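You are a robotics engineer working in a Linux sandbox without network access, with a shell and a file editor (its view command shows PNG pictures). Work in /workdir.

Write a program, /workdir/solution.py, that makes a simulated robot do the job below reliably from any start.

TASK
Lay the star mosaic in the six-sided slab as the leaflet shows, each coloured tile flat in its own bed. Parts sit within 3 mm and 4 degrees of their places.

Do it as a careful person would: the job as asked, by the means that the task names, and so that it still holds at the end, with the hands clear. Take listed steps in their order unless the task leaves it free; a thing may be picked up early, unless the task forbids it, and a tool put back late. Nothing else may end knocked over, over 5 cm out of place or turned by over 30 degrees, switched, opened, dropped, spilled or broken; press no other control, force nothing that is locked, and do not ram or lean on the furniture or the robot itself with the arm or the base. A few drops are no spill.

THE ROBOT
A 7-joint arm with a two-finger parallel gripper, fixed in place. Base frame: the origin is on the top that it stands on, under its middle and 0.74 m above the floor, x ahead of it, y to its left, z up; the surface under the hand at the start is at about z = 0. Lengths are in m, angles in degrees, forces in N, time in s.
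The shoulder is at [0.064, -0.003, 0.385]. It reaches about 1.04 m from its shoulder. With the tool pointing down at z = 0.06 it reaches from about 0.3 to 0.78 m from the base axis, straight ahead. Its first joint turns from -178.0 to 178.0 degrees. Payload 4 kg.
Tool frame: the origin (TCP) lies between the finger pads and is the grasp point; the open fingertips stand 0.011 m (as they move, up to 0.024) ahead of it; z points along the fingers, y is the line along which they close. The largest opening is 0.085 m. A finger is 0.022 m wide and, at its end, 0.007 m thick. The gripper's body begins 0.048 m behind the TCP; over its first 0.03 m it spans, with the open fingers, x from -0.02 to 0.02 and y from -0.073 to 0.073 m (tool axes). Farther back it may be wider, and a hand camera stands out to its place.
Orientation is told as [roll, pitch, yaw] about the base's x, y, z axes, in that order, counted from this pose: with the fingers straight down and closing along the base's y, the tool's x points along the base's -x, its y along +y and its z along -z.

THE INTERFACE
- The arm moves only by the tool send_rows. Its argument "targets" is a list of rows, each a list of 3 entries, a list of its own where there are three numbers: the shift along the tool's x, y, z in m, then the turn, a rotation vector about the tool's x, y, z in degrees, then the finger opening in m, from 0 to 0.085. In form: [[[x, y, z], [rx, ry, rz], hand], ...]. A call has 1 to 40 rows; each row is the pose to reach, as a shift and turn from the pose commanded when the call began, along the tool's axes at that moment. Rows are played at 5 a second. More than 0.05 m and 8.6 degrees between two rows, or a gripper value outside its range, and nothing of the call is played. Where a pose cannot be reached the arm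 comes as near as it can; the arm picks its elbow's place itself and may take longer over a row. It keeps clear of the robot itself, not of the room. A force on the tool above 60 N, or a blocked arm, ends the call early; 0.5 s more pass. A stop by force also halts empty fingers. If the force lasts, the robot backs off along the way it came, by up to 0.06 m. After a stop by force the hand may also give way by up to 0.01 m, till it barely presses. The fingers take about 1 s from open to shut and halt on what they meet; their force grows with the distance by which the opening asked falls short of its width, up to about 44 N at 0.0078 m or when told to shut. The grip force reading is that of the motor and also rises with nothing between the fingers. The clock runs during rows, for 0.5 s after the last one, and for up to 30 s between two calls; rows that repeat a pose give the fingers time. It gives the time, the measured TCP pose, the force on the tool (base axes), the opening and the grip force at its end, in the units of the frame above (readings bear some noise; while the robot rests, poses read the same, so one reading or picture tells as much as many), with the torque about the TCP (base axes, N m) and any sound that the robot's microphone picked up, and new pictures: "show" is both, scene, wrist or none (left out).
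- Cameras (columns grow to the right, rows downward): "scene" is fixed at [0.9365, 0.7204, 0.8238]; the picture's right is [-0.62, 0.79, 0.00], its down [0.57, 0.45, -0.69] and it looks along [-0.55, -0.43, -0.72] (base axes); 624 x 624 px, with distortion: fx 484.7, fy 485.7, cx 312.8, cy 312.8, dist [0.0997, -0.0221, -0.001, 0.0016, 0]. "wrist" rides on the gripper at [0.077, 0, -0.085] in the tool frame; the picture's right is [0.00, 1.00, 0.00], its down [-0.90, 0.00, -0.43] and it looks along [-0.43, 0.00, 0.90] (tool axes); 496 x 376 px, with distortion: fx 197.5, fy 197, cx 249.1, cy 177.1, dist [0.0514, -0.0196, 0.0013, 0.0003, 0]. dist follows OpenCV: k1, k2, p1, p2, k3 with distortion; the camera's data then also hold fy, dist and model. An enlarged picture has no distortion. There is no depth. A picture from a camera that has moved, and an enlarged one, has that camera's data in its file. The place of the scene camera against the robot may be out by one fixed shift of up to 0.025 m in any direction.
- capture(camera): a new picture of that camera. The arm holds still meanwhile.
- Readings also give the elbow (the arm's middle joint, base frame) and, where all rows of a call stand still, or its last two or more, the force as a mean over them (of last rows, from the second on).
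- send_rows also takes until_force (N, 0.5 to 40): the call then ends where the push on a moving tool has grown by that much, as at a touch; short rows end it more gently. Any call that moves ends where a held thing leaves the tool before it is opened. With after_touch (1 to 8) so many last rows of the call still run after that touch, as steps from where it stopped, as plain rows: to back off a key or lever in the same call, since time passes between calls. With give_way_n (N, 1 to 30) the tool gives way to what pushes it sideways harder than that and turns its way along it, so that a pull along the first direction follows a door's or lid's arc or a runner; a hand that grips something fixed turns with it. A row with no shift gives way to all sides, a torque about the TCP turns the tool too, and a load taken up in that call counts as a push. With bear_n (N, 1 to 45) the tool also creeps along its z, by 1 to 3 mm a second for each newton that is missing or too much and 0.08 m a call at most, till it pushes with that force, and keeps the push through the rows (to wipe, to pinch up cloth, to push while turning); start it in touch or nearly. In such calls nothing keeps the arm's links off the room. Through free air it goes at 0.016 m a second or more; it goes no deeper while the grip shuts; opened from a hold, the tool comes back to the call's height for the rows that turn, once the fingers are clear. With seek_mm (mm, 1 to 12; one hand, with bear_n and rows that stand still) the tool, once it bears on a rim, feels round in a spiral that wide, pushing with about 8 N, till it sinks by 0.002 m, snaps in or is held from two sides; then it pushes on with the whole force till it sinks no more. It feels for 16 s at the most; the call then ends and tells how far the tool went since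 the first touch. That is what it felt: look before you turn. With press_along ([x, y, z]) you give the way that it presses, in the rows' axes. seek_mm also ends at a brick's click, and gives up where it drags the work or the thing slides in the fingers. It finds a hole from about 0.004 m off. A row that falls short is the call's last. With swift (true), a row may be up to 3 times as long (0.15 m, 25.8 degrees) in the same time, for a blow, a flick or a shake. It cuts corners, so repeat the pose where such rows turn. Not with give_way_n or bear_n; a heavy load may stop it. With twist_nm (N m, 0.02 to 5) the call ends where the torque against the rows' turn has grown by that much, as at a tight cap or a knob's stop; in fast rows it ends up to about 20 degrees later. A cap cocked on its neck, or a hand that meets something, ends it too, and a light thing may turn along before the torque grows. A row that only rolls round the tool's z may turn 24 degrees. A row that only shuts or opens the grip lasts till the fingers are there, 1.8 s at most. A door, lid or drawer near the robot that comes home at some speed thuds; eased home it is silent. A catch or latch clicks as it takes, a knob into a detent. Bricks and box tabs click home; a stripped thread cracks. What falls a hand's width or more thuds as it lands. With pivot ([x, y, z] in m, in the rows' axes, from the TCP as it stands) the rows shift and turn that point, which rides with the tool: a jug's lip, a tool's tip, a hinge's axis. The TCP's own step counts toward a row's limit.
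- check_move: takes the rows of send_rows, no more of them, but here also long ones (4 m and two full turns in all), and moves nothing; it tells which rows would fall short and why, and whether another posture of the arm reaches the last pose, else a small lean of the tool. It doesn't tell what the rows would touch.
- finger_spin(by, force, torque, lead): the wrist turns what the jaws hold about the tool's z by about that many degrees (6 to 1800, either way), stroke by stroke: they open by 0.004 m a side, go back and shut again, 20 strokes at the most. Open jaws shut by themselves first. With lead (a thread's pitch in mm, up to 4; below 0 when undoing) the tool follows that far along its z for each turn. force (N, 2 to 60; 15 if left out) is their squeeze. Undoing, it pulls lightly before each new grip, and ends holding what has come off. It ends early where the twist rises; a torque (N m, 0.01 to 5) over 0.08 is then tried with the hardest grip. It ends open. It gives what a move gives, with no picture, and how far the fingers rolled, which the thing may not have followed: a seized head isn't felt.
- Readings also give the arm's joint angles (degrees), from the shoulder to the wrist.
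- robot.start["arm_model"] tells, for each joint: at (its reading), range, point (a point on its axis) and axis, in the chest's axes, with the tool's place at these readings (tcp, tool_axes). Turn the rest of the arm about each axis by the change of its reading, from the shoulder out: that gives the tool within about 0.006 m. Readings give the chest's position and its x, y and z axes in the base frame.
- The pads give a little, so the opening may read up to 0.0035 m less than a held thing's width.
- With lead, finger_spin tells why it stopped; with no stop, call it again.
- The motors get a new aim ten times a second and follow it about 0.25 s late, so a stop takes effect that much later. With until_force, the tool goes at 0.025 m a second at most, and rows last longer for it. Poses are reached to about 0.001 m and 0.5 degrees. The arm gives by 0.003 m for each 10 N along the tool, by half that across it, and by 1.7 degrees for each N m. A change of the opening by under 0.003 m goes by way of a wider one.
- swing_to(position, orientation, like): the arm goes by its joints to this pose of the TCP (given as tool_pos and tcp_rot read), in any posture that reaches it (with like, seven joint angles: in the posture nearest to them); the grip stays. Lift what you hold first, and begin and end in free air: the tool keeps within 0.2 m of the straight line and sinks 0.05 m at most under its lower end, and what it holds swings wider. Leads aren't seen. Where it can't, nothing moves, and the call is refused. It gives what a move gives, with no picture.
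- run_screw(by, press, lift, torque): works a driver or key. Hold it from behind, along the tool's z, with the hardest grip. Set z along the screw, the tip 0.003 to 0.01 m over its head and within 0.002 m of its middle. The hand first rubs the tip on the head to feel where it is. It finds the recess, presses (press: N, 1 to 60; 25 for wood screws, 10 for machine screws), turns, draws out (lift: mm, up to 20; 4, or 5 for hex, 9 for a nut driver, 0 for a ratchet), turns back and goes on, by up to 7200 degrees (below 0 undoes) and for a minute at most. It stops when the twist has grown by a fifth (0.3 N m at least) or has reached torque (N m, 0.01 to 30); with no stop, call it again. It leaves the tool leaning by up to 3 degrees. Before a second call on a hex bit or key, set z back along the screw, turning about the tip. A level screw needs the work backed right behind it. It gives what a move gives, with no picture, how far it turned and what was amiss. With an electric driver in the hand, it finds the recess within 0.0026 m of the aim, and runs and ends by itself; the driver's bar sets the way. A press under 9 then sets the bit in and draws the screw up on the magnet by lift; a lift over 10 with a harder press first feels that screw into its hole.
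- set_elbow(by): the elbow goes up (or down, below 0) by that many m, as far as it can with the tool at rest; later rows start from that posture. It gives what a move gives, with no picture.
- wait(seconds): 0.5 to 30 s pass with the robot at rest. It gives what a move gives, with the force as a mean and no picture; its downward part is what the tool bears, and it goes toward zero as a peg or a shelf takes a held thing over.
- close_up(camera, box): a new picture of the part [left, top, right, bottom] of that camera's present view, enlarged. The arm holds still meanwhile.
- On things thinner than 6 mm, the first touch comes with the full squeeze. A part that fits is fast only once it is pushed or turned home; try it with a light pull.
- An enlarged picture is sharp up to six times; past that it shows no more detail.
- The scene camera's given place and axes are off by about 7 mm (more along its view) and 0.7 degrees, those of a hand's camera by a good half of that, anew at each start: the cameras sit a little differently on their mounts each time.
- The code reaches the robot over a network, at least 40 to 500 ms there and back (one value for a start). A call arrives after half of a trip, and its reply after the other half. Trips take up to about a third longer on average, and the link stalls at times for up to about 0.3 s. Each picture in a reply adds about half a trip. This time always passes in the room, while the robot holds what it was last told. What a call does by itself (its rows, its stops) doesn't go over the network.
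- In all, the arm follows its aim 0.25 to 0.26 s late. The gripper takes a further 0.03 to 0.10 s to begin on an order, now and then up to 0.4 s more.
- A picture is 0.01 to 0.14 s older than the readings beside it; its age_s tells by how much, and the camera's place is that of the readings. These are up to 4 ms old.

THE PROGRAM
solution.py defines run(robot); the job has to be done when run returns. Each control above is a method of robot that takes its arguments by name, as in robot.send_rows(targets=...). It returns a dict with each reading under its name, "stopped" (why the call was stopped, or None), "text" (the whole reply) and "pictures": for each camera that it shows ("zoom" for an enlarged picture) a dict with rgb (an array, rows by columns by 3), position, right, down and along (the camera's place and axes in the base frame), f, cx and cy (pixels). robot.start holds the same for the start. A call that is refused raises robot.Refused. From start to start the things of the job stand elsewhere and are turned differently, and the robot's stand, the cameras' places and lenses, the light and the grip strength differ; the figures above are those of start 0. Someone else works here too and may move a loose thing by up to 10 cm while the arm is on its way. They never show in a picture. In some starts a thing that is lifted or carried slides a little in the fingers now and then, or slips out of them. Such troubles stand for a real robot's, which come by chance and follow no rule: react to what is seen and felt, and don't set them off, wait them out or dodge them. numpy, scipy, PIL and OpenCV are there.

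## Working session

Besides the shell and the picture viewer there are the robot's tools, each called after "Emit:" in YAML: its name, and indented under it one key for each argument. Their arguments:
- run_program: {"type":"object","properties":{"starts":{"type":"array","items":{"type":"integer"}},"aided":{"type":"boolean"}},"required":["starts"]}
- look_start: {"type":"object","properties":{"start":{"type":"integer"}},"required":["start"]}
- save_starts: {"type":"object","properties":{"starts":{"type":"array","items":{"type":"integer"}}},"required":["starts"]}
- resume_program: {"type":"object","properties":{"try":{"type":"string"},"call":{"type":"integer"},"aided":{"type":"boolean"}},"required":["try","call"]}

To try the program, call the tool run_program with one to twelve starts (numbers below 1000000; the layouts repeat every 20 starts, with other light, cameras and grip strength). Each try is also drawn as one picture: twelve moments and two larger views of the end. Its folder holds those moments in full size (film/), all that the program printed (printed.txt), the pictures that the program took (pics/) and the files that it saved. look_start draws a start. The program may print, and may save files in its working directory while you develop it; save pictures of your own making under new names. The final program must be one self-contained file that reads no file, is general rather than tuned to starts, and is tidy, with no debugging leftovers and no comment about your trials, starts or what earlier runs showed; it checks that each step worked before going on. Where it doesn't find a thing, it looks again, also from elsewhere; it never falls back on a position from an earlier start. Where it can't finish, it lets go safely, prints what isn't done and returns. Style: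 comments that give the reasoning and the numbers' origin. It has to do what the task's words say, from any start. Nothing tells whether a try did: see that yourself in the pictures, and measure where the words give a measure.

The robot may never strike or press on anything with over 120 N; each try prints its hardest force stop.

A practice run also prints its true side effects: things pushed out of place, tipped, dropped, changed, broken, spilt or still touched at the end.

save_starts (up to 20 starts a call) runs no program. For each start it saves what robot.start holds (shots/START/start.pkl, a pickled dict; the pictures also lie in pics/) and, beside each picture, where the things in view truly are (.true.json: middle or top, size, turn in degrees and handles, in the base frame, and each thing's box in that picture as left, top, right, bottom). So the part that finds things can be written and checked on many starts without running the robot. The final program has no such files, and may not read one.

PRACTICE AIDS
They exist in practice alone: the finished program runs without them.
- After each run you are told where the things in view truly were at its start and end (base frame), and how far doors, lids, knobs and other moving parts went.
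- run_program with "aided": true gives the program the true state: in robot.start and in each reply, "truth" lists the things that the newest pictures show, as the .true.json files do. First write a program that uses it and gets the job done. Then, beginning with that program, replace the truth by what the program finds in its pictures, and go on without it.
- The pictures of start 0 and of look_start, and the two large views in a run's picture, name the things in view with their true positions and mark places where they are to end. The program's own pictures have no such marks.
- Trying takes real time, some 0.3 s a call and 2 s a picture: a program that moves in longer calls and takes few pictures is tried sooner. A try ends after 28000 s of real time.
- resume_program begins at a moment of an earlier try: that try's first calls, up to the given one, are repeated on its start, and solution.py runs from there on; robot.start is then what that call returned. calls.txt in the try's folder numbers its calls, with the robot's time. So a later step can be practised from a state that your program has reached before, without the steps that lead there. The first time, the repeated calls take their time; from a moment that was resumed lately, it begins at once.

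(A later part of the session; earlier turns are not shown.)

```bash
cd /workdir && cat build.sh && wc -l dev/*.py && cat dev/p0_head.py dev/p3_arm.py
```

```text
#!/bin/bash
cd /workdir/dev; cat p0_head.py p1_find.py p2_fit.py p3_arm.py p4_job.py > ../solution.py
for f in "$@"; do cat $f.py >> ../solution.py; done
python -m py_compile ../solution.py && echo built $(wc -l < ../solution.py)
    55 dev/collect.py
    26 dev/colstat.py
    78 dev/devtail.py
    18 dev/leaf.py
    39 dev/lib0.py
    56 dev/lib1.py
    46 dev/load.py
   132 dev/p0_head.py
   267 dev/p1_find.py
   282 dev/p2_fit.py
   277 dev/p3_arm.py
   652 dev/p4_job.py
    11 dev/sheet.py
    13 dev/t2.py
    26 dev/t3.py
    10 dev/t4.py
    32 dev/t5.py
    11 dev/t_cal.py
    17 dev/t_face.py
    23 dev/t_find.py
    15 dev/t_seat.py
    16 dev/t_slab.py
    25 dev/t_tile.py
     8 dev/truth.py
    33 dev/x_flip.py
  2168 total
"""Lay the star mosaic: twelve rhombic tiles into the beds of a six-sided slab.

The fixed camera says roughly where things are. The hand camera, calibrated on
the slab at the start, measures each tile on the table, in the fingers and in
its bed. Tiles stand only 5 mm apart in the mosaic, less than a finger is thick,
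so each is held by its top few millimetres and let go just above its bed.
"""
import itertools
from collections import namedtuple

import cv2
import numpy as np
from scipy.spatial.transform import Rotation

# ---------------------------------------------------------------- the things
# Lengths in m, angles in degrees. Sizes were measured on enlarged pictures and
# heights by touching with the fingertips.
TILE_WIDTH = 0.0381        # between two parallel sides
TILE_LENGTH = 0.070        # between the two clipped sharp corners
TILE_HEIGHT = 0.014
# A tile's wall from the bottom up, as (height over its middle, inset). The wide
# chamfer underneath, which leads it into a bed, is all that marks its back.
TILE_PROFILE = ((-0.007, 0.0022), (-0.0046, 0.0), (0.0062, 0.0), (0.007, 0.0008))
BOARD_HEIGHT = 0.008       # the wooden boards that some tiles lie on
SLAB_RADIUS = 0.117        # middle to outer corner
SLAB_HEIGHT = 0.0185       # top of the rim and of the brass dividers
BED_FLOOR = 0.0138
BED_SIDE = 0.050           # side of a bed, from ridge to ridge of the dividers
MOSAIC_TOP = BED_FLOOR + TILE_HEIGHT
LEAFLET_WIDTH, LEAFLET_HEIGHT = 0.42, 0.265
LEAFLET_SETBACK = 0.145    # its top edge leans this far behind its lower edge
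LEAFLET_DEPTH = 0.195      # its foot reaches this far back

# The leaflet's steps 2 to 6, in order: a colour and the bearings of its beds in
# the picture "from above" (0 is the right-hand corner, counter-clockwise).
# Bearings of corners are the outer beds; those between are the star's points.
STEPS = (("yellow", (30, 150, 270)), ("red", (90, 210, 330)),
         ("blue", (0, 180)), ("teal", (60, 240)), ("white", (120, 300)))
COLOURS = tuple(colour for colour, _ in STEPS)

UP = np.array([0.0, 0.0, 1.0])


def turn(vector):
    """Rotation matrix of a rotation vector given in degrees."""
    return Rotation.from_rotvec(vector, degrees=True).as_matrix()


def yawed(angle):
    return turn([0.0, 0.0, angle])


def bearing(vector):
    return np.degrees(np.arctan2(vector[1], vector[0]))


def wrap(angle, period=360.0):
    return (angle + period / 2) % period - period / 2


def flat_distance(a, b):
    return np.hypot(a[0] - b[0], a[1] - b[1])


def best_of(results):
    """Of several (score, thing) pairs, the one with the highest score."""
    return max(results, key=lambda result: result[0])


class Pose:
    """A place p and axes R (as columns); a * b chains two poses."""

    def __init__(self, p, R=None):
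        self.p = np.array(p, float)
        self.R = np.eye(3) if R is None else np.array(R, float)

    def __mul__(self, other):
        return Pose(self.p + self.R @ other.p, self.R @ other.R)

    def inverse(self):
        return Pose(-self.R.T @ self.p, self.R.T)

    def apply(self, points):
        return np.asarray(points) @ self.R.T + self.p

    def shifted(self, shift):
        return Pose(self.p + shift, self.R)

    def angle_to(self, other):
        return np.degrees(Rotation.from_matrix(self.R.T @ other.R).magnitude())

    @property
    def yaw(self):
        return bearing(self.R[:, 0])

    @property
    def tilt(self):
        return np.degrees(np.arccos(min(1.0, abs(self.R[2, 2]))))


def lying(x, y, z, yaw):
    return Pose([x, y, z], yawed(yaw))


def ring(radius, angles, z=0.0):
    a = np.radians(np.asarray(angles, float))
    return np.stack([radius * np.cos(a), radius * np.sin(a), np.full(a.shape, z)], -1)


def tile_outline(grow=0.0):
    """Corners of a tile about its middle, x along its length, counter-clockwise."""
    half_short = (TILE_WIDTH / 2 + grow) / np.cos(np.radians(30))
    x = TILE_LENGTH / 2 + grow
    y = half_short - x * np.tan(np.radians(30))
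    return np.array([[x, -y, 0], [x, y, 0], [0, half_short, 0],
                     [-x, y, 0], [-x, -y, 0], [0, -half_short, 0]])


def tile_corners(tile, grow=0.0):
    """The twelve corners of a tile at this pose."""
    outline, lift = tile_outline(grow), UP * TILE_HEIGHT / 2
    return tile.apply(np.concatenate([outline + lift, outline - lift]))


def bed_pose(slab, angle):
    """Where the middle of a tile lies in the bed at this bearing of the slab."""
    star = angle % 60 != 0
    radius = BED_SIDE * (np.sqrt(3) / 2 if star else 1.5)
    middle = ring(radius, angle, BED_FLOOR + TILE_HEIGHT / 2)
    return slab * Pose(middle, yawed(angle if star else angle + 90))


# ------------------------------------------------------------------- the arm
# From the arm model in robot.start: the first joint's axis, the shoulder, and
# the wrist joint's distance behind the TCP.
AXIS = np.array([0.06, 0.0, 0.0])
SHOULDER = np.array([0.06, 0.0, 0.385])
WRIST_BACK = 0.3095
UPPER_ARM, FOREARM = 0.421, 0.314
# The elbow's range lets the wrist lie 0.237 to 0.735 m from the shoulder.
WRIST_SPAN = (0.248, 0.722)
# Joint 7 is at its stop when the camera is on the robot's side of the hand
# (spin 0 or -360) and in mid-range when it is on the far side (-180).
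SPIN_RANGE = (-335.0, -25.0)
# Joint 6 ends at 117; bent the other way, past straight, the wrist may come back upside down.
BEND_RANGE = (-12.0, 112.0)
POINTING_DOWN = np.diag([-1.0, 1.0, -1.0])
FINGER_WIDTH = 0.022
OPEN, SHUT = 0.085, 0.0


def tip_lead(opening):
    """How far the fingertips stand ahead of the TCP; found by touching the table."""
    return np.interp(opening, [0, 0.02, 0.038, 0.045, 0.06, 0.07, 0.085],
                     [0.0238, 0.0238, 0.0226, 0.0217, 0.019, 0.0162, 0.0108])


def to_polar(pose):
    """A tool pose as bearing, radius, height, spin and lean about the first joint."""
    azimuth = bearing(pose.p - AXIS)
    relative = yawed(-azimuth) @ pose.R @ POINTING_DOWN
    hinge = np.cross(UP, relative[:, 2])
    sine = np.linalg.norm(hinge)
    lean = hinge / max(sine, 1e-9) * np.degrees(np.arctan2(sine, relative[2, 2]))
    spin = bearing((turn(-lean) @ relative)[:, 0]) % 360 - 360
    return np.array([azimuth, flat_distance(pose.p, AXIS), pose.p[2], spin, lean[0], lean[1]])


def from_polar(polar):
    azimuth, radius, z, spin, lean_x, lean_y = polar
    return Pose(AXIS + ring(radius, azimuth, z),
                yawed(azimuth) @ turn([lean_x, lean_y, 0]) @ yawed(spin) @ POINTING_DOWN)


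def wrist_of(pose):
    return pose.p - WRIST_BACK * pose.R[:, 2]


def elbow_circle(pose):
    """The elbow's possible places: their middle, and the radii to the top and the side."""
    arm = wrist_of(pose) - SHOULDER
    span = np.linalg.norm(arm)
    along = min((UPPER_ARM ** 2 - FOREARM ** 2 + span ** 2) / (2 * span), UPPER_ARM)
    side = np.cross(arm, UP)
    side *= np.sqrt(UPPER_ARM ** 2 - along ** 2) / np.linalg.norm(side)
    return SHOULDER + arm * along / span, np.cross(side, arm / span), side


def forearm_shape(pose):
    """Balls (x, y, z, radius) where the forearm may be; the more the hand leans,
    the further the arm swings its elbow aside."""
    middle, top, side = elbow_circle(pose)
    swing = np.radians(min(50 + pose.tilt, 100)) * np.linspace(-1, 1, 5)[:, None]
    elbows = middle + np.cos(swing) * top + np.sin(swing) * side
    points = np.linspace(wrist_of(pose), elbows, 5).reshape(-1, 3)
    return np.column_stack([points, np.full(len(points), 0.055)])


def wrist_bend(pose):
    """How far the hand points inward of the forearm's line, with the elbow at the top."""
    middle, top, side = elbow_circle(pose)
    forearm, hand = wrist_of(pose) - middle - top, pose.R[:, 2]
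    return np.degrees(np.arctan2(np.cross(hand, forearm) @ side / np.linalg.norm(side), hand @ forearm))


def in_reach(pose):
    span = np.linalg.norm(wrist_of(pose) - SHOULDER)
    return (WRIST_SPAN[0] <= span <= WRIST_SPAN[1] and SPIN_RANGE[0] <= to_polar(pose)[3] <= SPIN_RANGE[1]
            and BEND_RANGE[0] <= wrist_bend(pose) <= BEND_RANGE[1])


def pulled_into_reach(pose):
    """The pose, shifted level just so far that the elbow can serve it."""
    arm = wrist_of(pose) - SHOULDER
    span = np.clip(np.linalg.norm(arm), *WRIST_SPAN)
    level = np.hypot(*arm[:2])
    wanted = np.sqrt(max(span ** 2 - arm[2] ** 2, 0))
    return pose.shifted(arm * [1, 1, 0] * (wanted / level - 1))


def backed_off(pose, distance):
    return pose.shifted(-distance * pose.R[:, 2])


def straight(start, goal, step=0.04, turn_step=8.0):
    """Rows along a straight line, within the limits for one row."""
    twist = Rotation.from_matrix(goal.R @ start.R.T).as_rotvec(degrees=True)
    count = int(max(np.linalg.norm(goal.p - start.p) / step, np.linalg.norm(twist) / turn_step)) + 1
    return [Pose(start.p + share * (goal.p - start.p), turn(share * twist) @ start.R)
            for share in np.arange(1, count + 1) / count]


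def hand_shape(opening):
    """The hand as balls (x, y, z, radius) in tool axes, from its data and side views."""
    lead, half = tip_lead(opening), opening / 2
    balls = [(0, 0, -0.09, 0.045), (0, 0, -0.14, 0.045), (0, 0, -0.2, 0.045),
             (0, 0, -0.26, 0.05), (0, 0, -0.31, 0.06), (0.087, 0, -0.108, 0.026),
             (-0.045, 0, -0.12, 0.025)]
    for side in (-1, 1):
        balls += [(0, side * (half + 0.012), lead - 0.055, 0.018), (0, side * 0.058, -0.07, 0.018),
                  (0.06, side * 0.03, -0.165, 0.028)]
        for x in (-FINGER_WIDTH / 2, 0, FINGER_WIDTH / 2):
            balls += [(x, side * half, lead, 0), (x, side * (half + 0.0075), lead, 0),
                      (x, side * (half + 0.014), lead - 0.016, 0)]
    return np.array(balls)


def hand_outline(opening):
    """Convex solids (tool axes) that cover the hand in its camera's picture."""
    lead, half = tip_lead(opening) + 0.002, opening / 2
    solids = [[(x, side * y, -0.047) for x, y in ((0.022, 0.07), (-0.06, 0.115)) for side in (-1, 1)]]
    for side in (-1, 1):
        knuckle = [(x, side * y, lead - 0.04) for x in (-0.014, 0.014) for y in (half - 0.002, half + 0.025)]
        tip = [(x, side * y, lead) for x in (-0.013, 0.013) for y in (half - 0.002, half + 0.012)]
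        root = [(x, side * y, -0.048) for x in (-0.02, 0.022) for y in (0.01, 0.072)]
        solids += [tip + knuckle, knuckle + root]
    return solids


def grip_on(side, pitch, depth):
    """The tool's pose in a tile's axes, closing along the bearing side.

    The hand leans by pitch about its closing line, the lower corner of each
    fingertip is depth below the tile's top, and the part of the pads that
    touches is centred on the tile, so that it hangs level.
    """
    y = ring(1.0, side)
    z = turn(pitch * y) @ -UP
    x = np.cross(y, z)
    tip = UP * (TILE_HEIGHT / 2 - depth + FINGER_WIDTH / 2 * abs(x[2]))
    across, back = np.meshgrid(np.linspace(-0.5, 0.5, 23) * FINGER_WIDTH, np.linspace(0, 0.02, 41))
    pad = tip + np.outer(across, x) - np.outer(back, z)
    tip = tip - pad[pad[:, 2] < TILE_HEIGHT / 2].mean(0) * [1, 1, 0]
    return Pose(tip - tip_lead(TILE_WIDTH if side else TILE_LENGTH) * z, np.array([x, y, z]).T)


def prism_gap(points, pose, normals, half_width, top):
    """Distance of points from an upright prism with sides at these bearings."""
    local = pose.inverse().apply(points)
    sideways = np.abs(local @ ring(1.0, normals).T).max(-1) - half_width
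    return np.maximum(sideways, local[..., 2] - top)


def leaflet_gap(points, leaflet):
    """Distance of points from the wedge that the leaflet and its foot fill."""
    x, y, z = np.moveaxis(leaflet.inverse().apply(points), -1, 0)
    face = (z * LEAFLET_SETBACK - y * LEAFLET_HEIGHT) / np.hypot(LEAFLET_SETBACK, LEAFLET_HEIGHT)
    outside = np.stack([np.abs(x) - LEAFLET_WIDTH / 2,
                        np.maximum.reduce([face, z - LEAFLET_HEIGHT, y - LEAFLET_DEPTH, -y])])
    return np.linalg.norm(np.maximum(outside, 0), axis=0) + np.minimum(outside.max(0), 0)


class Arm:
    """Moves in base-frame poses. Rows are reckoned from the measured pose, so an
    early stop or a row that falls short leaves no error behind."""

    def __init__(self, robot):
        self.robot = robot
        self.opening = OPEN
        self.note(robot.start)

    def note(self, reply):
        self.reply = reply
        rotation = Rotation.from_euler("xyz", reply["tcp_rot"], degrees=True).as_matrix()
        self.pose = Pose(reply["tool_pos"], rotation @ POINTING_DOWN)

    @property
    def gap(self):
        return self.reply["opening"]

    def targets(self, poses):
        """Poses as rows; a turn that goes on past half a circle keeps its sense."""
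        rows, last = [], np.zeros(3)
        for pose in poses:
            step = self.pose.inverse() * pose
            short = Rotation.from_matrix(step.R).as_rotvec(degrees=True)
            long = short * (1 - 360 / max(np.linalg.norm(short), 1e-6))
            last = long if np.linalg.norm(long - last) < np.linalg.norm(short - last) - 1 else short
            rows.append([step.p.tolist(), last.tolist(), float(self.opening)])
        return rows

    def follow(self, poses, opening=None, **options):
        """Plays the poses as rows; true if the arm came to the last one."""
        if opening is not None:
            self.opening = opening
        for first in range(0, len(poses), 21):       # 21 rows turn by under half a circle
            part = poses[first:first + 21]
            lead_in = straight(self.pose, part[0], 0.048)[:-1]
            self.note(self.robot.send_rows(targets=self.targets(lead_in + part)[:40], **options))
            if (self.reply["stopped"] or np.linalg.norm(self.pose.p - part[-1].p) > 0.012
                    or self.pose.angle_to(part[-1]) > 3):
                return False
        return True

    def line(self, goal, opening=None, step=0.04, **options):
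        return self.follow(straight(self.pose, goal, step), opening, **options)

    def feel(self, goal, force=4.0):
        """A slow straight move that ends at a touch; true if nothing was touched."""
        return self.line(goal, step=0.004, until_force=force)

    def settle(self, goal):
        """The joints stick, by up to 2 mm at the tool; small corrections take that out."""
        for _ in range(3):
            if flat_distance(self.pose.p, goal.p) < 0.0011 and abs(self.pose.p[2] - goal.p[2]) < 0.0007:
                break
            if not self.feel(goal):
                return False
        return True

    def grip(self, opening):
        self.follow([self.pose], opening)

    def raise_elbow(self):
        """The elbow drifts aside as the hand spins; at its highest it is clear of everything."""
        middle, top, _ = elbow_circle(self.pose)
        sunk = middle[2] + top[2] - self.reply["elbow"][2]
        if sunk > 0.03:
            self.note(self.robot.set_elbow(by=float(sunk)))

    @property
    def wrist_inverted(self):
        joints = self.reply["joint angles"]
        return abs(joints[4]) > 90 and joints[5] < 0

    def right_wrist(self):
        """Swings into the twin posture, with joints 5 and 7 half a turn on and joint 6 mirrored."""
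        like = np.array(self.reply["joint angles"], float)
        like[[4, 6]] = wrap(like[[4, 6]] + 180)
        like[5] *= -1
        try:
            self.note(self.robot.swing_to(position=self.reply["tool_pos"], orientation=self.reply["tcp_rot"],
                                          like=like.tolist()))
        except self.robot.Refused:
            pass               # the arm works on as it is, within narrower limits

    def can_follow(self, poses):
        poses = poses[::-1][::len(poses) // 40 + 1][::-1]
        try:
            return "short" not in self.robot.check_move(targets=self.targets(poses))["text"]
        except self.robot.Refused:
            return False

    @property
    def spin(self):
        """The spin counted from the joint readings, so a full turn is not lost."""
        joints = self.reply["joint angles"]
        rough = joints[6] + joints[4] * np.cos(np.radians(joints[5])) - 180
        return rough + wrap(to_polar(self.pose)[3] - rough)

    def route(self, goal, height, timing=1.0):
        """Rows up to the height, round the first joint, and down to the goal.

        Going round keeps clear of the robot's own stand. With a timing above 1
        the hand does its spinning late, with one below 1 early.
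        """
        start, end = to_polar(self.pose), to_polar(goal)
        start[3] = self.spin
        start[2], end[2] = max(start[2], height), max(end[2], height)
        shares = np.linspace(0, 1, 41)[:, None] ** [1, 1, 1, timing, 1, 1]
        corners = [pulled_into_reach(from_polar(polar)) for polar in start + shares * (end - start)]
        dense = [self.pose]
        for corner in corners + [goal]:
            dense += straight(dense[-1], corner, 0.01, 2)
        rows = [self.pose]
        for pose, following in zip(dense, dense[1:]):
            if np.linalg.norm(following.p - rows[-1].p) > 0.045 or following.angle_to(rows[-1]) > 8:
                rows.append(pose)
        return rows[1:] + [goal]
```

```bash
cd /workdir && cat dev/p4_job.py
```

```text
# --------------------------------------------------------------- the cameras
class Eyes:
    """Takes pictures; those of the hand camera come corrected for its mount."""

    def __init__(self, arm):
        self.arm, self.robot = arm, arm.robot
        self.lens = View(self.robot.start["pictures"]["wrist"])
        self.stated = arm.pose.inverse() * self.lens.pose
        self.mount = Pose([0, 0, 0])
        self.grey = table_colour(self.lens)

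    @property
    def camera(self):
        """The hand camera's pose in the tool's axes."""
        return self.stated * self.mount

    def hand(self):
        return [self.arm.pose.apply(solid) for solid in hand_outline(self.arm.gap)]

    def hand_view(self, picture):
        """The camera's place is taken from the tool's: the picture's own is off by a
        millimetre that does not turn with the hand, so no mount would account for it."""
        return View(dict(picture, position=self.arm.pose.apply(self.stated.p)), self.mount)

    def scene(self):
        return View(self.robot.capture(camera="scene")["pictures"]["scene"])

    def wide(self):
        return self.hand_view(self.robot.capture(camera="wrist")["pictures"]["wrist"]).cover(self.hand())

    def zoom(self, point, radius):
        """An enlarged picture of a level disc, two tiles thick, round the point."""
        size = np.array(self.lens.covered.shape[::-1])
        disc = np.concatenate([ring(radius, range(0, 360, 30), z) for z in (-TILE_HEIGHT, TILE_HEIGHT)])
        pixels = self.lens.project(point + disc, self.arm.pose * self.camera)
        low, high = np.clip([pixels.min(0), pixels.max(0)], 0, size)
        if pixels.min() <= -1e4 or (high - low).min() < 30:
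            low, high = (0, 0), size
        reply = self.robot.close_up(camera="wrist", box=[int(edge) for edge in (*low, *high)])
        return self.hand_view(reply["pictures"]["zoom"])


# ------------------------------------------------------------------- the job
CARRY_HEIGHT = 0.08        # of the TCP: a held tile passes 2 cm over the mosaic and cannot fall far
ABOVE_LEAFLET = LEAFLET_HEIGHT + 0.065
LOOK_BACK = 0.03           # the last look at a tile is taken this far before the grasp
HOVER = 0.022              # and the last look at a bed this far above the release
FINGER_ROOM = 0.0008       # kept between fingertips and the tiles already laid
LONGEST_DROP = 0.009       # above the bed's floor; the dividers' slopes guide the fall
BED_PLAY = 0.0011          # each way, between a tile's sides and the dividers
GOOD_TILE_FIT, GOOD_SLAB_FIT = 0.7, 0.55      # shares of edges; wrong poses stay far below

Sighting = namedtuple("Sighting", "score colour pose")
# A grasp serves to lay a tile in its bed, to move it to a better spot, or to turn it over.
Grasp = namedtuple("Grasp", "pose side use")
LAY, MOVE, TURN = "lay", "move", "turn"


class Job:
    def __init__(self, robot):
        self.robot = robot
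        self.arm = Arm(robot)
        self.eyes = Eyes(self.arm)
        self.leaflet = self.slab = None
        self.scene_error = np.zeros(3)
        self.sightings = []
        self.laid = {}             # bearing of a bed: colour of the tile in it
        self.held = None           # the held tile's pose in the tool's axes
        self.tumbled = set()       # colours of which a tile may have landed any way up
        self.failed = []           # grasp poses that did not work for the present bed

    # .................................................................. moving
    def leaflet_room(self, poses, opening=OPEN):
        if self.leaflet is None:
            return np.inf
        hand = hand_shape(opening)
        balls = np.concatenate([part for pose in poses for part in (
            np.column_stack([pose.apply(hand[:, :3]), hand[:, 3]]), forearm_shape(pose))])
        return (leaflet_gap(balls[:, :3], self.leaflet) - balls[:, 3]).min()

    def way_to(self, goal, then=()):
        """The lowest rows to the goal that clear the leaflet and that the arm can follow."""
        start = self.arm.pose
        if np.linalg.norm(goal.p - start.p) < 0.02 and goal.angle_to(start) < 22:
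            rows = straight(start, goal)
            return rows if self.arm.can_follow(rows + list(then)) else None
        wanted = min(0.03, self.leaflet_room([start, goal]) - 0.004)
        heights = (CARRY_HEIGHT, 0.14, 0.22) if self.leaflet else ()
        for height in (*heights, ABOVE_LEAFLET):
            routes = (self.arm.route(goal, height, timing) for timing in (1, 3, 1 / 3))
            rows = next((rows for rows in routes if self.leaflet_room(rows) >= wanted), None)
            if rows and self.arm.can_follow(rows + list(then)):
                return rows
        return None

    def go(self, goal, opening=None, then=()):
        """Travels to the goal; two rows at rest let the arm settle for a picture."""
        if self.arm.wrist_inverted and self.held is None:
            # The swing is small where the wrist is nearly straight, and safe away from the leaflet.
            away = np.clip(bearing(self.leaflet.p - AXIS) - 100, -80, 0)
            rows = self.way_to(from_polar([away, 0.33, 0.16, to_polar(self.arm.pose)[3], 0, 0]))
            if rows and self.arm.follow(rows):
                self.arm.right_wrist()
        self.arm.raise_elbow()
        rows = self.way_to(goal, then)
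        return rows is not None and self.arm.follow(rows + [goal] * 2, opening)

    def view_from_above(self, point, distance, spin_change=0):
        """Brings the camera over the point, as squarely as reach and leaflet allow."""
        azimuth, wanted = bearing(point - AXIS), self.arm.spin + spin_change
        options = itertools.product(range(-60, 61, 10), [self.arm.spin, *range(-330, -29, 30)])
        tries = 0
        for lean, spin in sorted(options, key=lambda o: 8 * abs(o[0]) + abs(o[1] - wanted)):
            axes = from_polar([azimuth, 0, 0, spin, 0, lean]).R
            pose = Pose(point - axes @ (self.eyes.camera.p + distance * UP), axes)
            if (in_reach(pose) and lowest_point(pose, OPEN) > 0.045
                    and self.leaflet_room([pose]) > 0.04):
                if self.go(pose, OPEN):
                    return True
                tries += 1
                if tries == 4:
                    break
        return False

    # ............................................................... the table
    def survey(self):
        """Finds leaflet and slab, with the arm in other places while it hides them."""
        views = [View(self.robot.start["pictures"]["scene"]), self.eyes.lens]
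        leaflets, slabs, scenes = [], [], []
        for azimuth in (-50, 55, -95, 0):
            if self.go(from_polar([azimuth, 0.36, ABOVE_LEAFLET, -150, 0, 0])):
                views += [self.eyes.scene(), self.eyes.wide()]
            for scene, wide in zip(views[::2], views[1::2]):
                scenes.append(scene)
                leaflets.append(find_leaflet(scene, table_colour(scene)))
                slabs.append(find_slab(scene, table_colour(scene)))
            views = []
            leaflet, slab = (max(found, key=lambda item: item[0]) for found in (leaflets, slabs))
            if leaflet[0] > 0.66 and slab[0] > 0.6:
                break
        if leaflet[0] < 0.45 or slab[0] < 0.4:
            return False
        self.leaflet = leaflet[1]
        if not self.calibrate(slab[1].p):
            return False
        self.scene_error = slab[1].p - self.slab.p
        self.leaflet = self.leaflet.shifted(-self.scene_error)
        # The slab has six equal corners; the mosaic is laid as the leaflet's reader sees it.
        self.slab = lying(*self.slab.p, self.leaflet.yaw + wrap(self.slab.yaw - self.leaflet.yaw, 60))
        for scene in scenes:
            self.note_tiles(scene, table_colour(scene), self.scene_error)
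        return True

    def calibrate(self, middle):
        """Measures the hand camera's mount and the slab together, from two heights."""
        views, slabs = [], []
        for z, spin in ((0.19, -90), (0.19, -270), (0.085, -270), (0.085, -180), (0.085, -90)):
            pose = pulled_into_reach(from_polar([bearing(middle - AXIS), flat_distance(middle, AXIS),
                                                 z, spin, 0, 0]))
            if self.leaflet_room([pose]) < 0.04 or not self.go(pose, OPEN):
                continue
            if not views:
                self.eyes.grey = table_colour(self.eyes.wide())
            view = self.eyes.zoom(middle, 0.14 if views else 0.2).cover(self.eyes.hand())
            _, rough = find_slab(view, self.eyes.grey, low=middle - 0.25, high=middle + 0.25)
            if slabs:
                rough = lying(*rough.p, slabs[0].yaw + wrap(rough.yaw - slabs[0].yaw, 60))
            share, slab = fit_slab(view, self.eyes.grey, rough, 0.008, [9, 9, 9, 0.3, 0.3, 9])
            if share > GOOD_SLAB_FIT:
                if slabs and flat_distance(slab.p, slabs[-1].p) > 0.025:
                    return self.calibrate(slab.p * [1, 1, 0])      # it was moved meanwhile
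                views.append(view)
                slabs.append(slab)
                middle = slab.p * [1, 1, 0]
        if len(views) < 3:
            return False
        share, self.eyes.mount, self.slab = calibrate(views, self.eyes.grey, slabs)
        return share > GOOD_SLAB_FIT

    def note_tiles(self, view, grey, error=0.0, **options):
        """Adds the loose tiles in a picture to the sightings, and returns them."""
        found = []
        for score, colour, pose, grounded in find_tiles(view, grey, **options):
            pose = pose.shifted(-error)
            sight = np.linspace(view.pose.p - error, pose.p, 150)
            on_slab = flat_distance(pose.p, self.slab.p) < SLAB_RADIUS
            # The leaflet's drawings are tiles too, and so are those in their beds.
            if leaflet_gap(sight, self.leaflet).min() < 0 or any(
                    laid == colour and flat_distance(pose.p, bed_pose(self.slab, angle).p) < 0.022
                    for angle, laid in self.laid.items()):
                continue
            found.append(Sighting(score + 0.5 * (grounded or on_slab), colour, pose))
        self.sightings = found + [old for old in self.sightings if not any(
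            new.colour == old.colour and flat_distance(old.pose.p, new.pose.p) < 0.04 for new in found)]
        return found

    def searches(self):
        """Each step looks for tiles anew: with the fixed camera, then with the hand's."""
        yield
        for azimuth in (-70, 70, -35, 35, 0, -105, 100):
            if self.go(from_polar([azimuth, 0.45, ABOVE_LEAFLET, -180, 0, 0]), OPEN):
                scene = self.eyes.scene()
                self.note_tiles(scene, table_colour(scene), self.scene_error)
                self.note_tiles(self.eyes.wide(), self.eyes.grey)
                yield

    def look_for(self, colour, place, distance, spin_change=0):
        """The rough pose of the tile of this colour that is nearest to the place, if any is near."""
        if not self.view_from_above(place, distance, spin_change):
            return None
        found = self.note_tiles(self.eyes.wide(), self.eyes.grey, cell=0.002, low=place - 0.2, high=place + 0.2)
        found = [s for s in found if s.colour == colour and s.score > 0.6]
        nearest = min(found, key=lambda s: flat_distance(s.pose.p, place), default=None)
        self.sightings = [s for s in self.sightings if s is not nearest]
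        return nearest and nearest.pose

    def candidates(self, colour):
        """Rough poses of tiles of this colour, each just seen by the hand camera."""
        for _ in self.searches():
            while any(sighting.colour == colour for sighting in self.sightings):
                guess = max((s for s in self.sightings if s.colour == colour), key=lambda s: s.score)
                self.sightings = [s for s in self.sightings if s is not guess]
                place = guess.pose.p
                # A tile may have been moved by 10 cm, perhaps to where the fingers hide it.
                tile = (self.look_for(colour, place, 0.22)
                        or self.look_for(colour, place, 0.32, 180 if self.arm.spin < -180 else -180))
                if tile and flat_distance(tile.p, place) > 0.05:
                    # Only from straight above does its unknown height not falsify its place.
                    tile = self.look_for(colour, tile.p, 0.22) or tile
                if tile:
                    yield tile

    def laid_tiles(self):
        return [bed_pose(self.slab, angle) for angle in self.laid]

    def measure_slab(self):
        """Refits the slab from where the hand is; false if it is not where it was."""
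        solids = self.eyes.hand() + [tile_corners(tile, 0.003) for tile in self.laid_tiles()]
        if self.held:
            solids.append(tile_corners(self.arm.pose * self.held, 0.004))
        view = self.eyes.zoom(self.slab.p + SLAB_HEIGHT * UP, 0.125).cover(solids)
        for reach in (0.0015, 0.008):
            share, slab = fit_slab(view, self.eyes.grey, self.slab, reach)
            if share > GOOD_SLAB_FIT:
                self.slab = slab
                return True
        return False

    def find_slab_again(self):
        """Looks for a slab that has been moved; the tiles in it tell how it is turned."""
        middle = self.slab.p
        for spin in (-180, -90, -270):
            if not self.go(pulled_into_reach(from_polar([bearing(middle - AXIS), flat_distance(middle, AXIS),
                                                         0.22, spin, 0, 0]))):
                continue
            view = self.eyes.wide()
            score, rough = find_slab(view, self.eyes.grey, low=middle - 0.28, high=middle + 0.28)
            maps = colour_maps(view.rgb, self.eyes.grey)
            maps["white"] = maps["dull"] * ramp(maps["value"], 0.7, 1.0)

            def merit(slab):
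                seen = [sample(maps[colour], view.project(bed_pose(slab, angle).p[None, None]))[0, 0]
                        for angle, colour in self.laid.items()]
                return sum(seen) - abs(wrap(slab.yaw - self.slab.yaw)) / 200

            if score > 0.4:
                self.slab = max((lying(*rough.p, rough.yaw + 60 * k) for k in range(6)), key=merit)
                if self.measure_slab():
                    return True
        return False

    # .................................................................. picking
    def finger_floor(self, angle):
        """The height that the fingertips must stay above at this bed."""
        bed = bed_pose(self.slab, angle)
        # The middles of beds that share a side are 43 mm apart, of others 75 or more.
        crowded = any(flat_distance(bed.p, tile.p) < 0.06 for tile in self.laid_tiles())
        return (MOSAIC_TOP if crowded else SLAB_HEIGHT) + FINGER_ROOM

    def release_poses(self, angle, held):
        """Tool poses in reach that let a tile, held like this, go level over the bed."""
< truncated lines 282-361 >
...< GOOD_TILE_FIT:
            return rough, (MOVE,)
        if tile.tilt > 60:
            self.topple(tile)
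            return tile, ()
        sight = tile.inverse().apply(fit.view.pose.p)
        if np.hypot(*sight[:2]) > 0.4 * sight[2]:
            return tile, (MOVE,)       # seen aslant, the two chamfers cannot be told apart
        return tile, (TURN if shows_its_back(fit.view, tile) else LAY, MOVE)

    def topple(self, tile):
        """Tips over a tile that stands on its side, with a light push of the shut fingers."""
        normal = bearing(tile.R[:, 2])
        # It is to fall towards the middle of the table, yet not on the slab.
        pushes = sorted(ring(1.0, [normal, normal + 180]),
                        key=lambda push: abs(flat_distance(tile.p + 0.05 * push, self.slab.p) - 0.22))
        for push, lean, flip in itertools.product(pushes, (0, 20, -20, 40, -40), (0, 180)):
            axes = turn(lean * push) @ yawed(bearing(push) + flip) @ POINTING_DOWN
            end = backed_off(Pose(tile.p + 0.008 * UP, axes), tip_lead(SHUT))
            start = end.shifted(-0.03 * push)
            if (in_reach(start) and in_reach(end) and self.leaflet_room([start, end]) > 0.02
                    and self.go(start.shifted(0.03 * UP), SHUT)):
                if self.arm.feel(start):
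                    self.arm.feel(end)
                self.arm.line(self.arm.pose.shifted(0.03 * UP))
                return

    def holding(self):
        """The pads read up to 3.5 mm under a thing's width; empty ones shut fully."""
        if self.arm.gap < TILE_WIDTH - 0.006:
            self.held = None
        return self.held is not None

    def take(self, colour, tile, angle, uses):
        """Picks the tile up; gives the grasp used, or None."""
        measured = False
        for _ in range(5):
            for grasp in itertools.islice(self.grasps(tile, angle, uses), 25):
                over = backed_off(grasp.pose, LOOK_BACK)
                aimed = (measured and np.linalg.norm(over.p - self.arm.pose.p) < 0.012
                         and over.angle_to(self.arm.pose) < 9)
                if self.go(over, approach_opening(grasp), straight(over, grasp.pose, 0.01)):
                    break
                self.failed.append(grasp.pose)
            else:
                return None
            if aimed:
                return grasp if self.close_on(tile, grasp) else None
            tile, measured = self.measure_tile(colour, tile, TURN not in uses), True
            if tile is None:
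                return None
        return None

    def close_on(self, tile, grasp):
        """Feels down to the grasp, shuts the fingers and lifts; true if the tile came along."""
        if self.arm.feel(grasp.pose):
            self.arm.settle(grasp.pose)
        if np.linalg.norm(self.arm.pose.p - grasp.pose.p) < 0.003:
            self.arm.grip(SHUT)
            if abs(self.arm.gap - (TILE_WIDTH if grasp.side else TILE_LENGTH)) < 0.005:
                # The fingers centre and square the tile; only its place along them may be off.
                self.held = grasp.pose.inverse() * tile
                self.held.p += (grasp.pose.p - self.arm.pose.p) @ grasp.pose.R * [1, 0, 1]
            else:
                self.arm.grip(approach_opening(grasp))
        self.arm.line(backed_off(self.arm.pose, LOOK_BACK).shifted(0.006 * UP), step=0.015)
        if not self.holding():
            self.failed.append(grasp.pose)
        return self.holding()

    # .................................................................. placing
    def measure_held(self, colour):
        """Measures the tile in the fingers, where it may have slid or swung."""
        tool = self.arm.pose
        fit = TileFit(self.eyes.zoom((tool * self.held).p, 0.05), colour, self.eyes.grey)
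        guesses = [tool * self.held]
        for swing, slide in itertools.product((0, 15, -15, 30, -30), (0.003, -0.003)):
            guesses.append(tool * Pose(self.held.p + slide * UP, turn([0, swing, 0]) @ self.held.R))
        share, tile = fit.best(guesses, [guesses[0].p[2]])
        if share > GOOD_TILE_FIT:
            self.held = tool.inverse() * tile
        return share > GOOD_TILE_FIT

    def let_go(self, wider=0.008):
        """Opens only so far that the tile is free, and rises clear of it."""
        self.arm.grip(min(self.arm.gap + wider, OPEN))
        self.held = None
        self.arm.line(self.arm.pose.shifted(0.025 * UP), step=0.015)

    def lay(self, colour, angle):
        """Carries the held tile to its bed and lets it in; false if the hold does not suit."""
        measured = False
        for _ in range(4):
            poses = self.release_poses(angle, self.held)
            if not poses:
                return False

            def effort(pose):
                # With the camera towards the slab's middle, more of the rim is in view.
                outward = (pose.p - self.slab.p)[:2] @ pose.R[:2, 0]
                return abs(to_polar(pose)[3] - self.arm.spin) + (0 if measured else 1500 * outward)

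            release = min(poses, key=effort)
            hover = release.shifted(HOVER * UP)
            if measured and flat_distance(hover.p, self.arm.pose.p) < 0.008 and hover.angle_to(self.arm.pose) < 6:
                break
            if not self.go(hover) or not self.holding():
                return False
            if not self.measure_held(colour):
                return False
            measured = self.measure_slab()
            if not (measured or self.find_slab_again()) or not self.holding():
                return False
        else:
            return False
        # It is aimed in free air, 4 mm short, and then goes down till it is there or touches.
        self.arm.line(hover)
        if self.holding() and self.arm.feel(release.shifted(0.004 * UP)):
            self.arm.settle(release.shifted(0.004 * UP))
            if self.holding() and self.arm.feel(release, 3.0):
                self.arm.settle(release)
        if self.holding() and self.arm.pose.p[2] > release.p[2] + 0.006:
            self.arm.line(hover)       # something lies in the bed
            return False
        self.let_go()
        return True

    def free_spots(self):
        """Places in easy reach where the fixed camera sees only bare table, or only board."""
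        scene = self.eyes.scene()
        plan = Plan(scene, 0.004, 0.005)
        maps = colour_maps(plan.rgb, table_colour(scene))
        disc, surround = (plan.stencil(ring(radius, range(0, 360, 20)), 0, radius) for radius in (0.06, 0.12))
        inland = mean_under(maps["table"] + maps["board"], surround)       # low near the table's edge
        spots = []
        for ground, height in (("table", 0.0), ("board", BOARD_HEIGHT)):
            bare = (0.6 * mean_under(maps[ground], disc) + 0.4 * inland)[::4, ::4]
            for point, share in zip(plan.points[::4, ::4][bare > 0.6], bare[bare > 0.6]):
                point = (point - self.scene_error) * [1, 1, 0] + height * UP
                if (0.3 < flat_distance(point, AXIS) < 0.6 and leaflet_gap(point, self.leaflet) > 0.12
                        and flat_distance(point, self.slab.p) > SLAB_RADIUS + 0.07
                        and all(flat_distance(point, s.pose.p) > 0.09 for s in self.sightings)):
                    spots.append((flat_distance(point, self.arm.pose.p) + 3 * (1 - share), point))
        chosen = []
        for _, point in sorted(spots, key=lambda spot: spot[0]):
            if all(flat_distance(point, other) > 0.08 for other in chosen):
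                chosen.append(point)
        return chosen[:5]

    def set_down(self, turn_over=False):
        """Puts the held tile on a free spot, from where it can be taken afresh.

        To be turned over, it was gripped with the hand leaning 45 degrees one way.
        With the hand at 65 the other way it stands 20 past upright, and topples.
        """
        held = self.held
        stance = held.inverse()
        if turn_over:
            stance = Pose([0, 0, 0], POINTING_DOWN @ turn([0, 65, 0])) * Pose(-held.p)
        stance = stance.shifted(-tile_corners(stance * held)[:, 2].min() * UP)
        others = [sighting.pose for sighting in self.sightings] + self.laid_tiles()
        for spot in self.free_spots():
            poses = [pose for pose in (lying(*spot, yaw) * stance for yaw in range(0, 360, 15))
                     if in_reach(pose) and in_reach(pose.shifted(0.03 * UP)) and self.leaflet_room([pose]) > 0.04
                     and self.hand_fits(pose, pose * held, 0.06, others)]
            # With its wrist at half reach the arm has room to spare at every joint.
            poses.sort(key=lambda pose: np.abs(to_polar(pose) - to_polar(self.arm.pose))[3:].sum()
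                       + 2000 * abs(flat_distance(wrist_of(pose), AXIS) - 0.48))
            for pose in poses[:3]:
                over = pose.shifted(0.03 * UP)
                if self.holding() and self.go(over, then=straight(over, pose, 0.01)):
                    # A touch ends the descent, at the latest 4 mm under the height expected.
                    self.arm.feel(pose.shifted(-0.004 * UP), 3.0)
                    if self.arm.pose.p[2] < pose.p[2] + 0.012:
                        return self.let_go(0.03 if turn_over else 0.008)
                    self.arm.line(over)
                    break
        if self.holding():
            self.arm.feel(self.arm.pose.shifted(-self.arm.pose.p[2] * UP), 3.0)
            self.let_go()

    # ................................................................. checking
    def seated(self, colour, angle):
        """Whether a look from straight above shows the tile down between the dividers.

        Tile and dividers are measured in the same picture, which cancels the arm's errors.
        """
        bed = bed_pose(self.slab, angle)
        if not self.view_from_above(bed.p, 0.16):
            return False
        view = self.eyes.zoom(bed.p, 0.05)
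        _, slab = fit_slab(view, self.eyes.grey, self.slab, 0.003, [3, 3, 1e-3, 1e-3, 1e-3, 0.3], among_tiles=True)
        bed = bed_pose(slab, angle)
        fit = TileFit(view, colour, self.eyes.grey, floor=bed.p[2])
        share, tile = fit.fit(bed, 0.0015, [9, 9, 1, 1e-3, 1e-3, 9])
        corners = (bed.inverse() * tile).apply(tile_outline())
        jutting = np.abs(corners @ ring(1.0, (60, 120)).T).max() - TILE_WIDTH / 2
        # To ride on a divider with its chamfer, a tile must jut by 3 mm or more.
        return share > GOOD_TILE_FIT and jutting < BED_PLAY + 0.001

    def square_up(self, angle):
        """Shuts the fingers nearly to a tile's width just over the mosaic, both ways.

        That slides a tile which rides on a divider into its bed, and passes over
        one that is already down.
        """
        for side in (60, 120):
            grips = (grip_on(side, pitch, 0.005) for pitch in sorted(range(-20, 21, 5), key=abs))
            poses = next(filter(None, (self.release_poses(angle, grip.inverse()) for grip in grips)), [])
            for pose in sorted(poses, key=lambda pose: abs(to_polar(pose)[3] - self.arm.spin))[:1]:
                pose = pose.shifted((MOSAIC_TOP + FINGER_ROOM - lowest_point(pose, TILE_WIDTH)) * UP)
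                if self.go(pose.shifted(HOVER * UP), 0.062):
                    if self.arm.feel(pose) and self.arm.settle(pose):
                        self.arm.grip(TILE_WIDTH + 0.001)
                        self.arm.grip(0.05)
                    self.arm.line(pose.shifted(HOVER * UP))

    def is_done(self, colour, angle):
        """Checks a bed. If its tile is not seen in place, the slab may have shifted; else it is squared up."""
        if self.seated(colour, angle):
            return True
        if (self.measure_slab() or self.find_slab_again()) and self.seated(colour, angle):
            return True
        self.square_up(angle)
        return self.seated(colour, angle)

    # ................................................................ the steps
    def fill(self, colour, angle):
        """Gets a tile of the colour into the bed, however often it has to be taken."""
        self.failed = []
        for tile in itertools.islice(self.candidates(colour), 14):
            tile, uses = self.inspect(colour, tile) if colour in self.tumbled else (tile, (LAY, MOVE))
            bed = bed_pose(self.slab, angle)
            in_bed = flat_distance(tile.p, bed.p) < 0.012 and abs(wrap(tile.yaw - bed.yaw, 180)) < 20
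            if in_bed and LAY in uses and self.is_done(colour, angle):
                return True
            grasp = self.take(colour, tile, angle, uses)
            if grasp and grasp.use == LAY and self.lay(colour, angle) and self.is_done(colour, angle):
                return True
            if self.holding():
                self.set_down(grasp.use == TURN)
            # Set down, slipped or not gripped: it lies about under the hand, and comes next.
            place = self.arm.pose.apply(0.04 * UP) if grasp else tile.p
            self.sightings.append(Sighting(2.0, colour, lying(*place[:2], TILE_HEIGHT / 2, 0)))
            self.tumbled.add(colour)
        return False

    def work(self):
        """Lays the tiles in the leaflet's order, then checks each again and mends what is amiss."""
        beds = [(colour, angle) for colour, angles in STEPS for angle in angles]
        for _ in range(3):
            for colour, angle in beds:
                if angle not in self.laid and self.fill(colour, angle):
                    self.laid[angle] = colour
            if not (self.view_from_above(self.slab.p, 0.26) and self.measure_slab()):
                self.find_slab_again()
            for colour, angle in beds:
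                if angle in self.laid and not self.is_done(colour, angle):
                    del self.laid[angle]
                    self.sightings.append(Sighting(2.0, colour, bed_pose(self.slab, angle)))
            if len(self.laid) == len(beds):
                break

    def withdraw(self):
        if self.holding():
            self.set_down()
        polar = to_polar(self.arm.pose)
        self.go(from_polar([polar[0], 0.4, ABOVE_LEAFLET, np.clip(polar[3], *SPIN_RANGE), 0, 0]), OPEN)


def approach_opening(grasp):
    """9 mm of room on each side of a tile's width; all there is for its length."""
    return TILE_WIDTH + 0.018 if grasp.side else OPEN


def lowest_point(pose, opening):
    balls = hand_shape(opening)
    return (pose.apply(balls[:, :3])[:, 2] - balls[:, 3]).min()


def run(robot):
    job = Job(robot)
    try:
        if job.survey():
            job.work()
        else:
            print("The slab or the leaflet was not found.")
    except robot.Refused as refusal:
        print("The robot refused a call:", refusal)
    job.withdraw()
    missing = [colour for colour, angles in STEPS for angle in angles if angle not in job.laid]
    print("Not laid: " + ", ".join(missing) if missing else "All twelve tiles lie in their beds.")
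```

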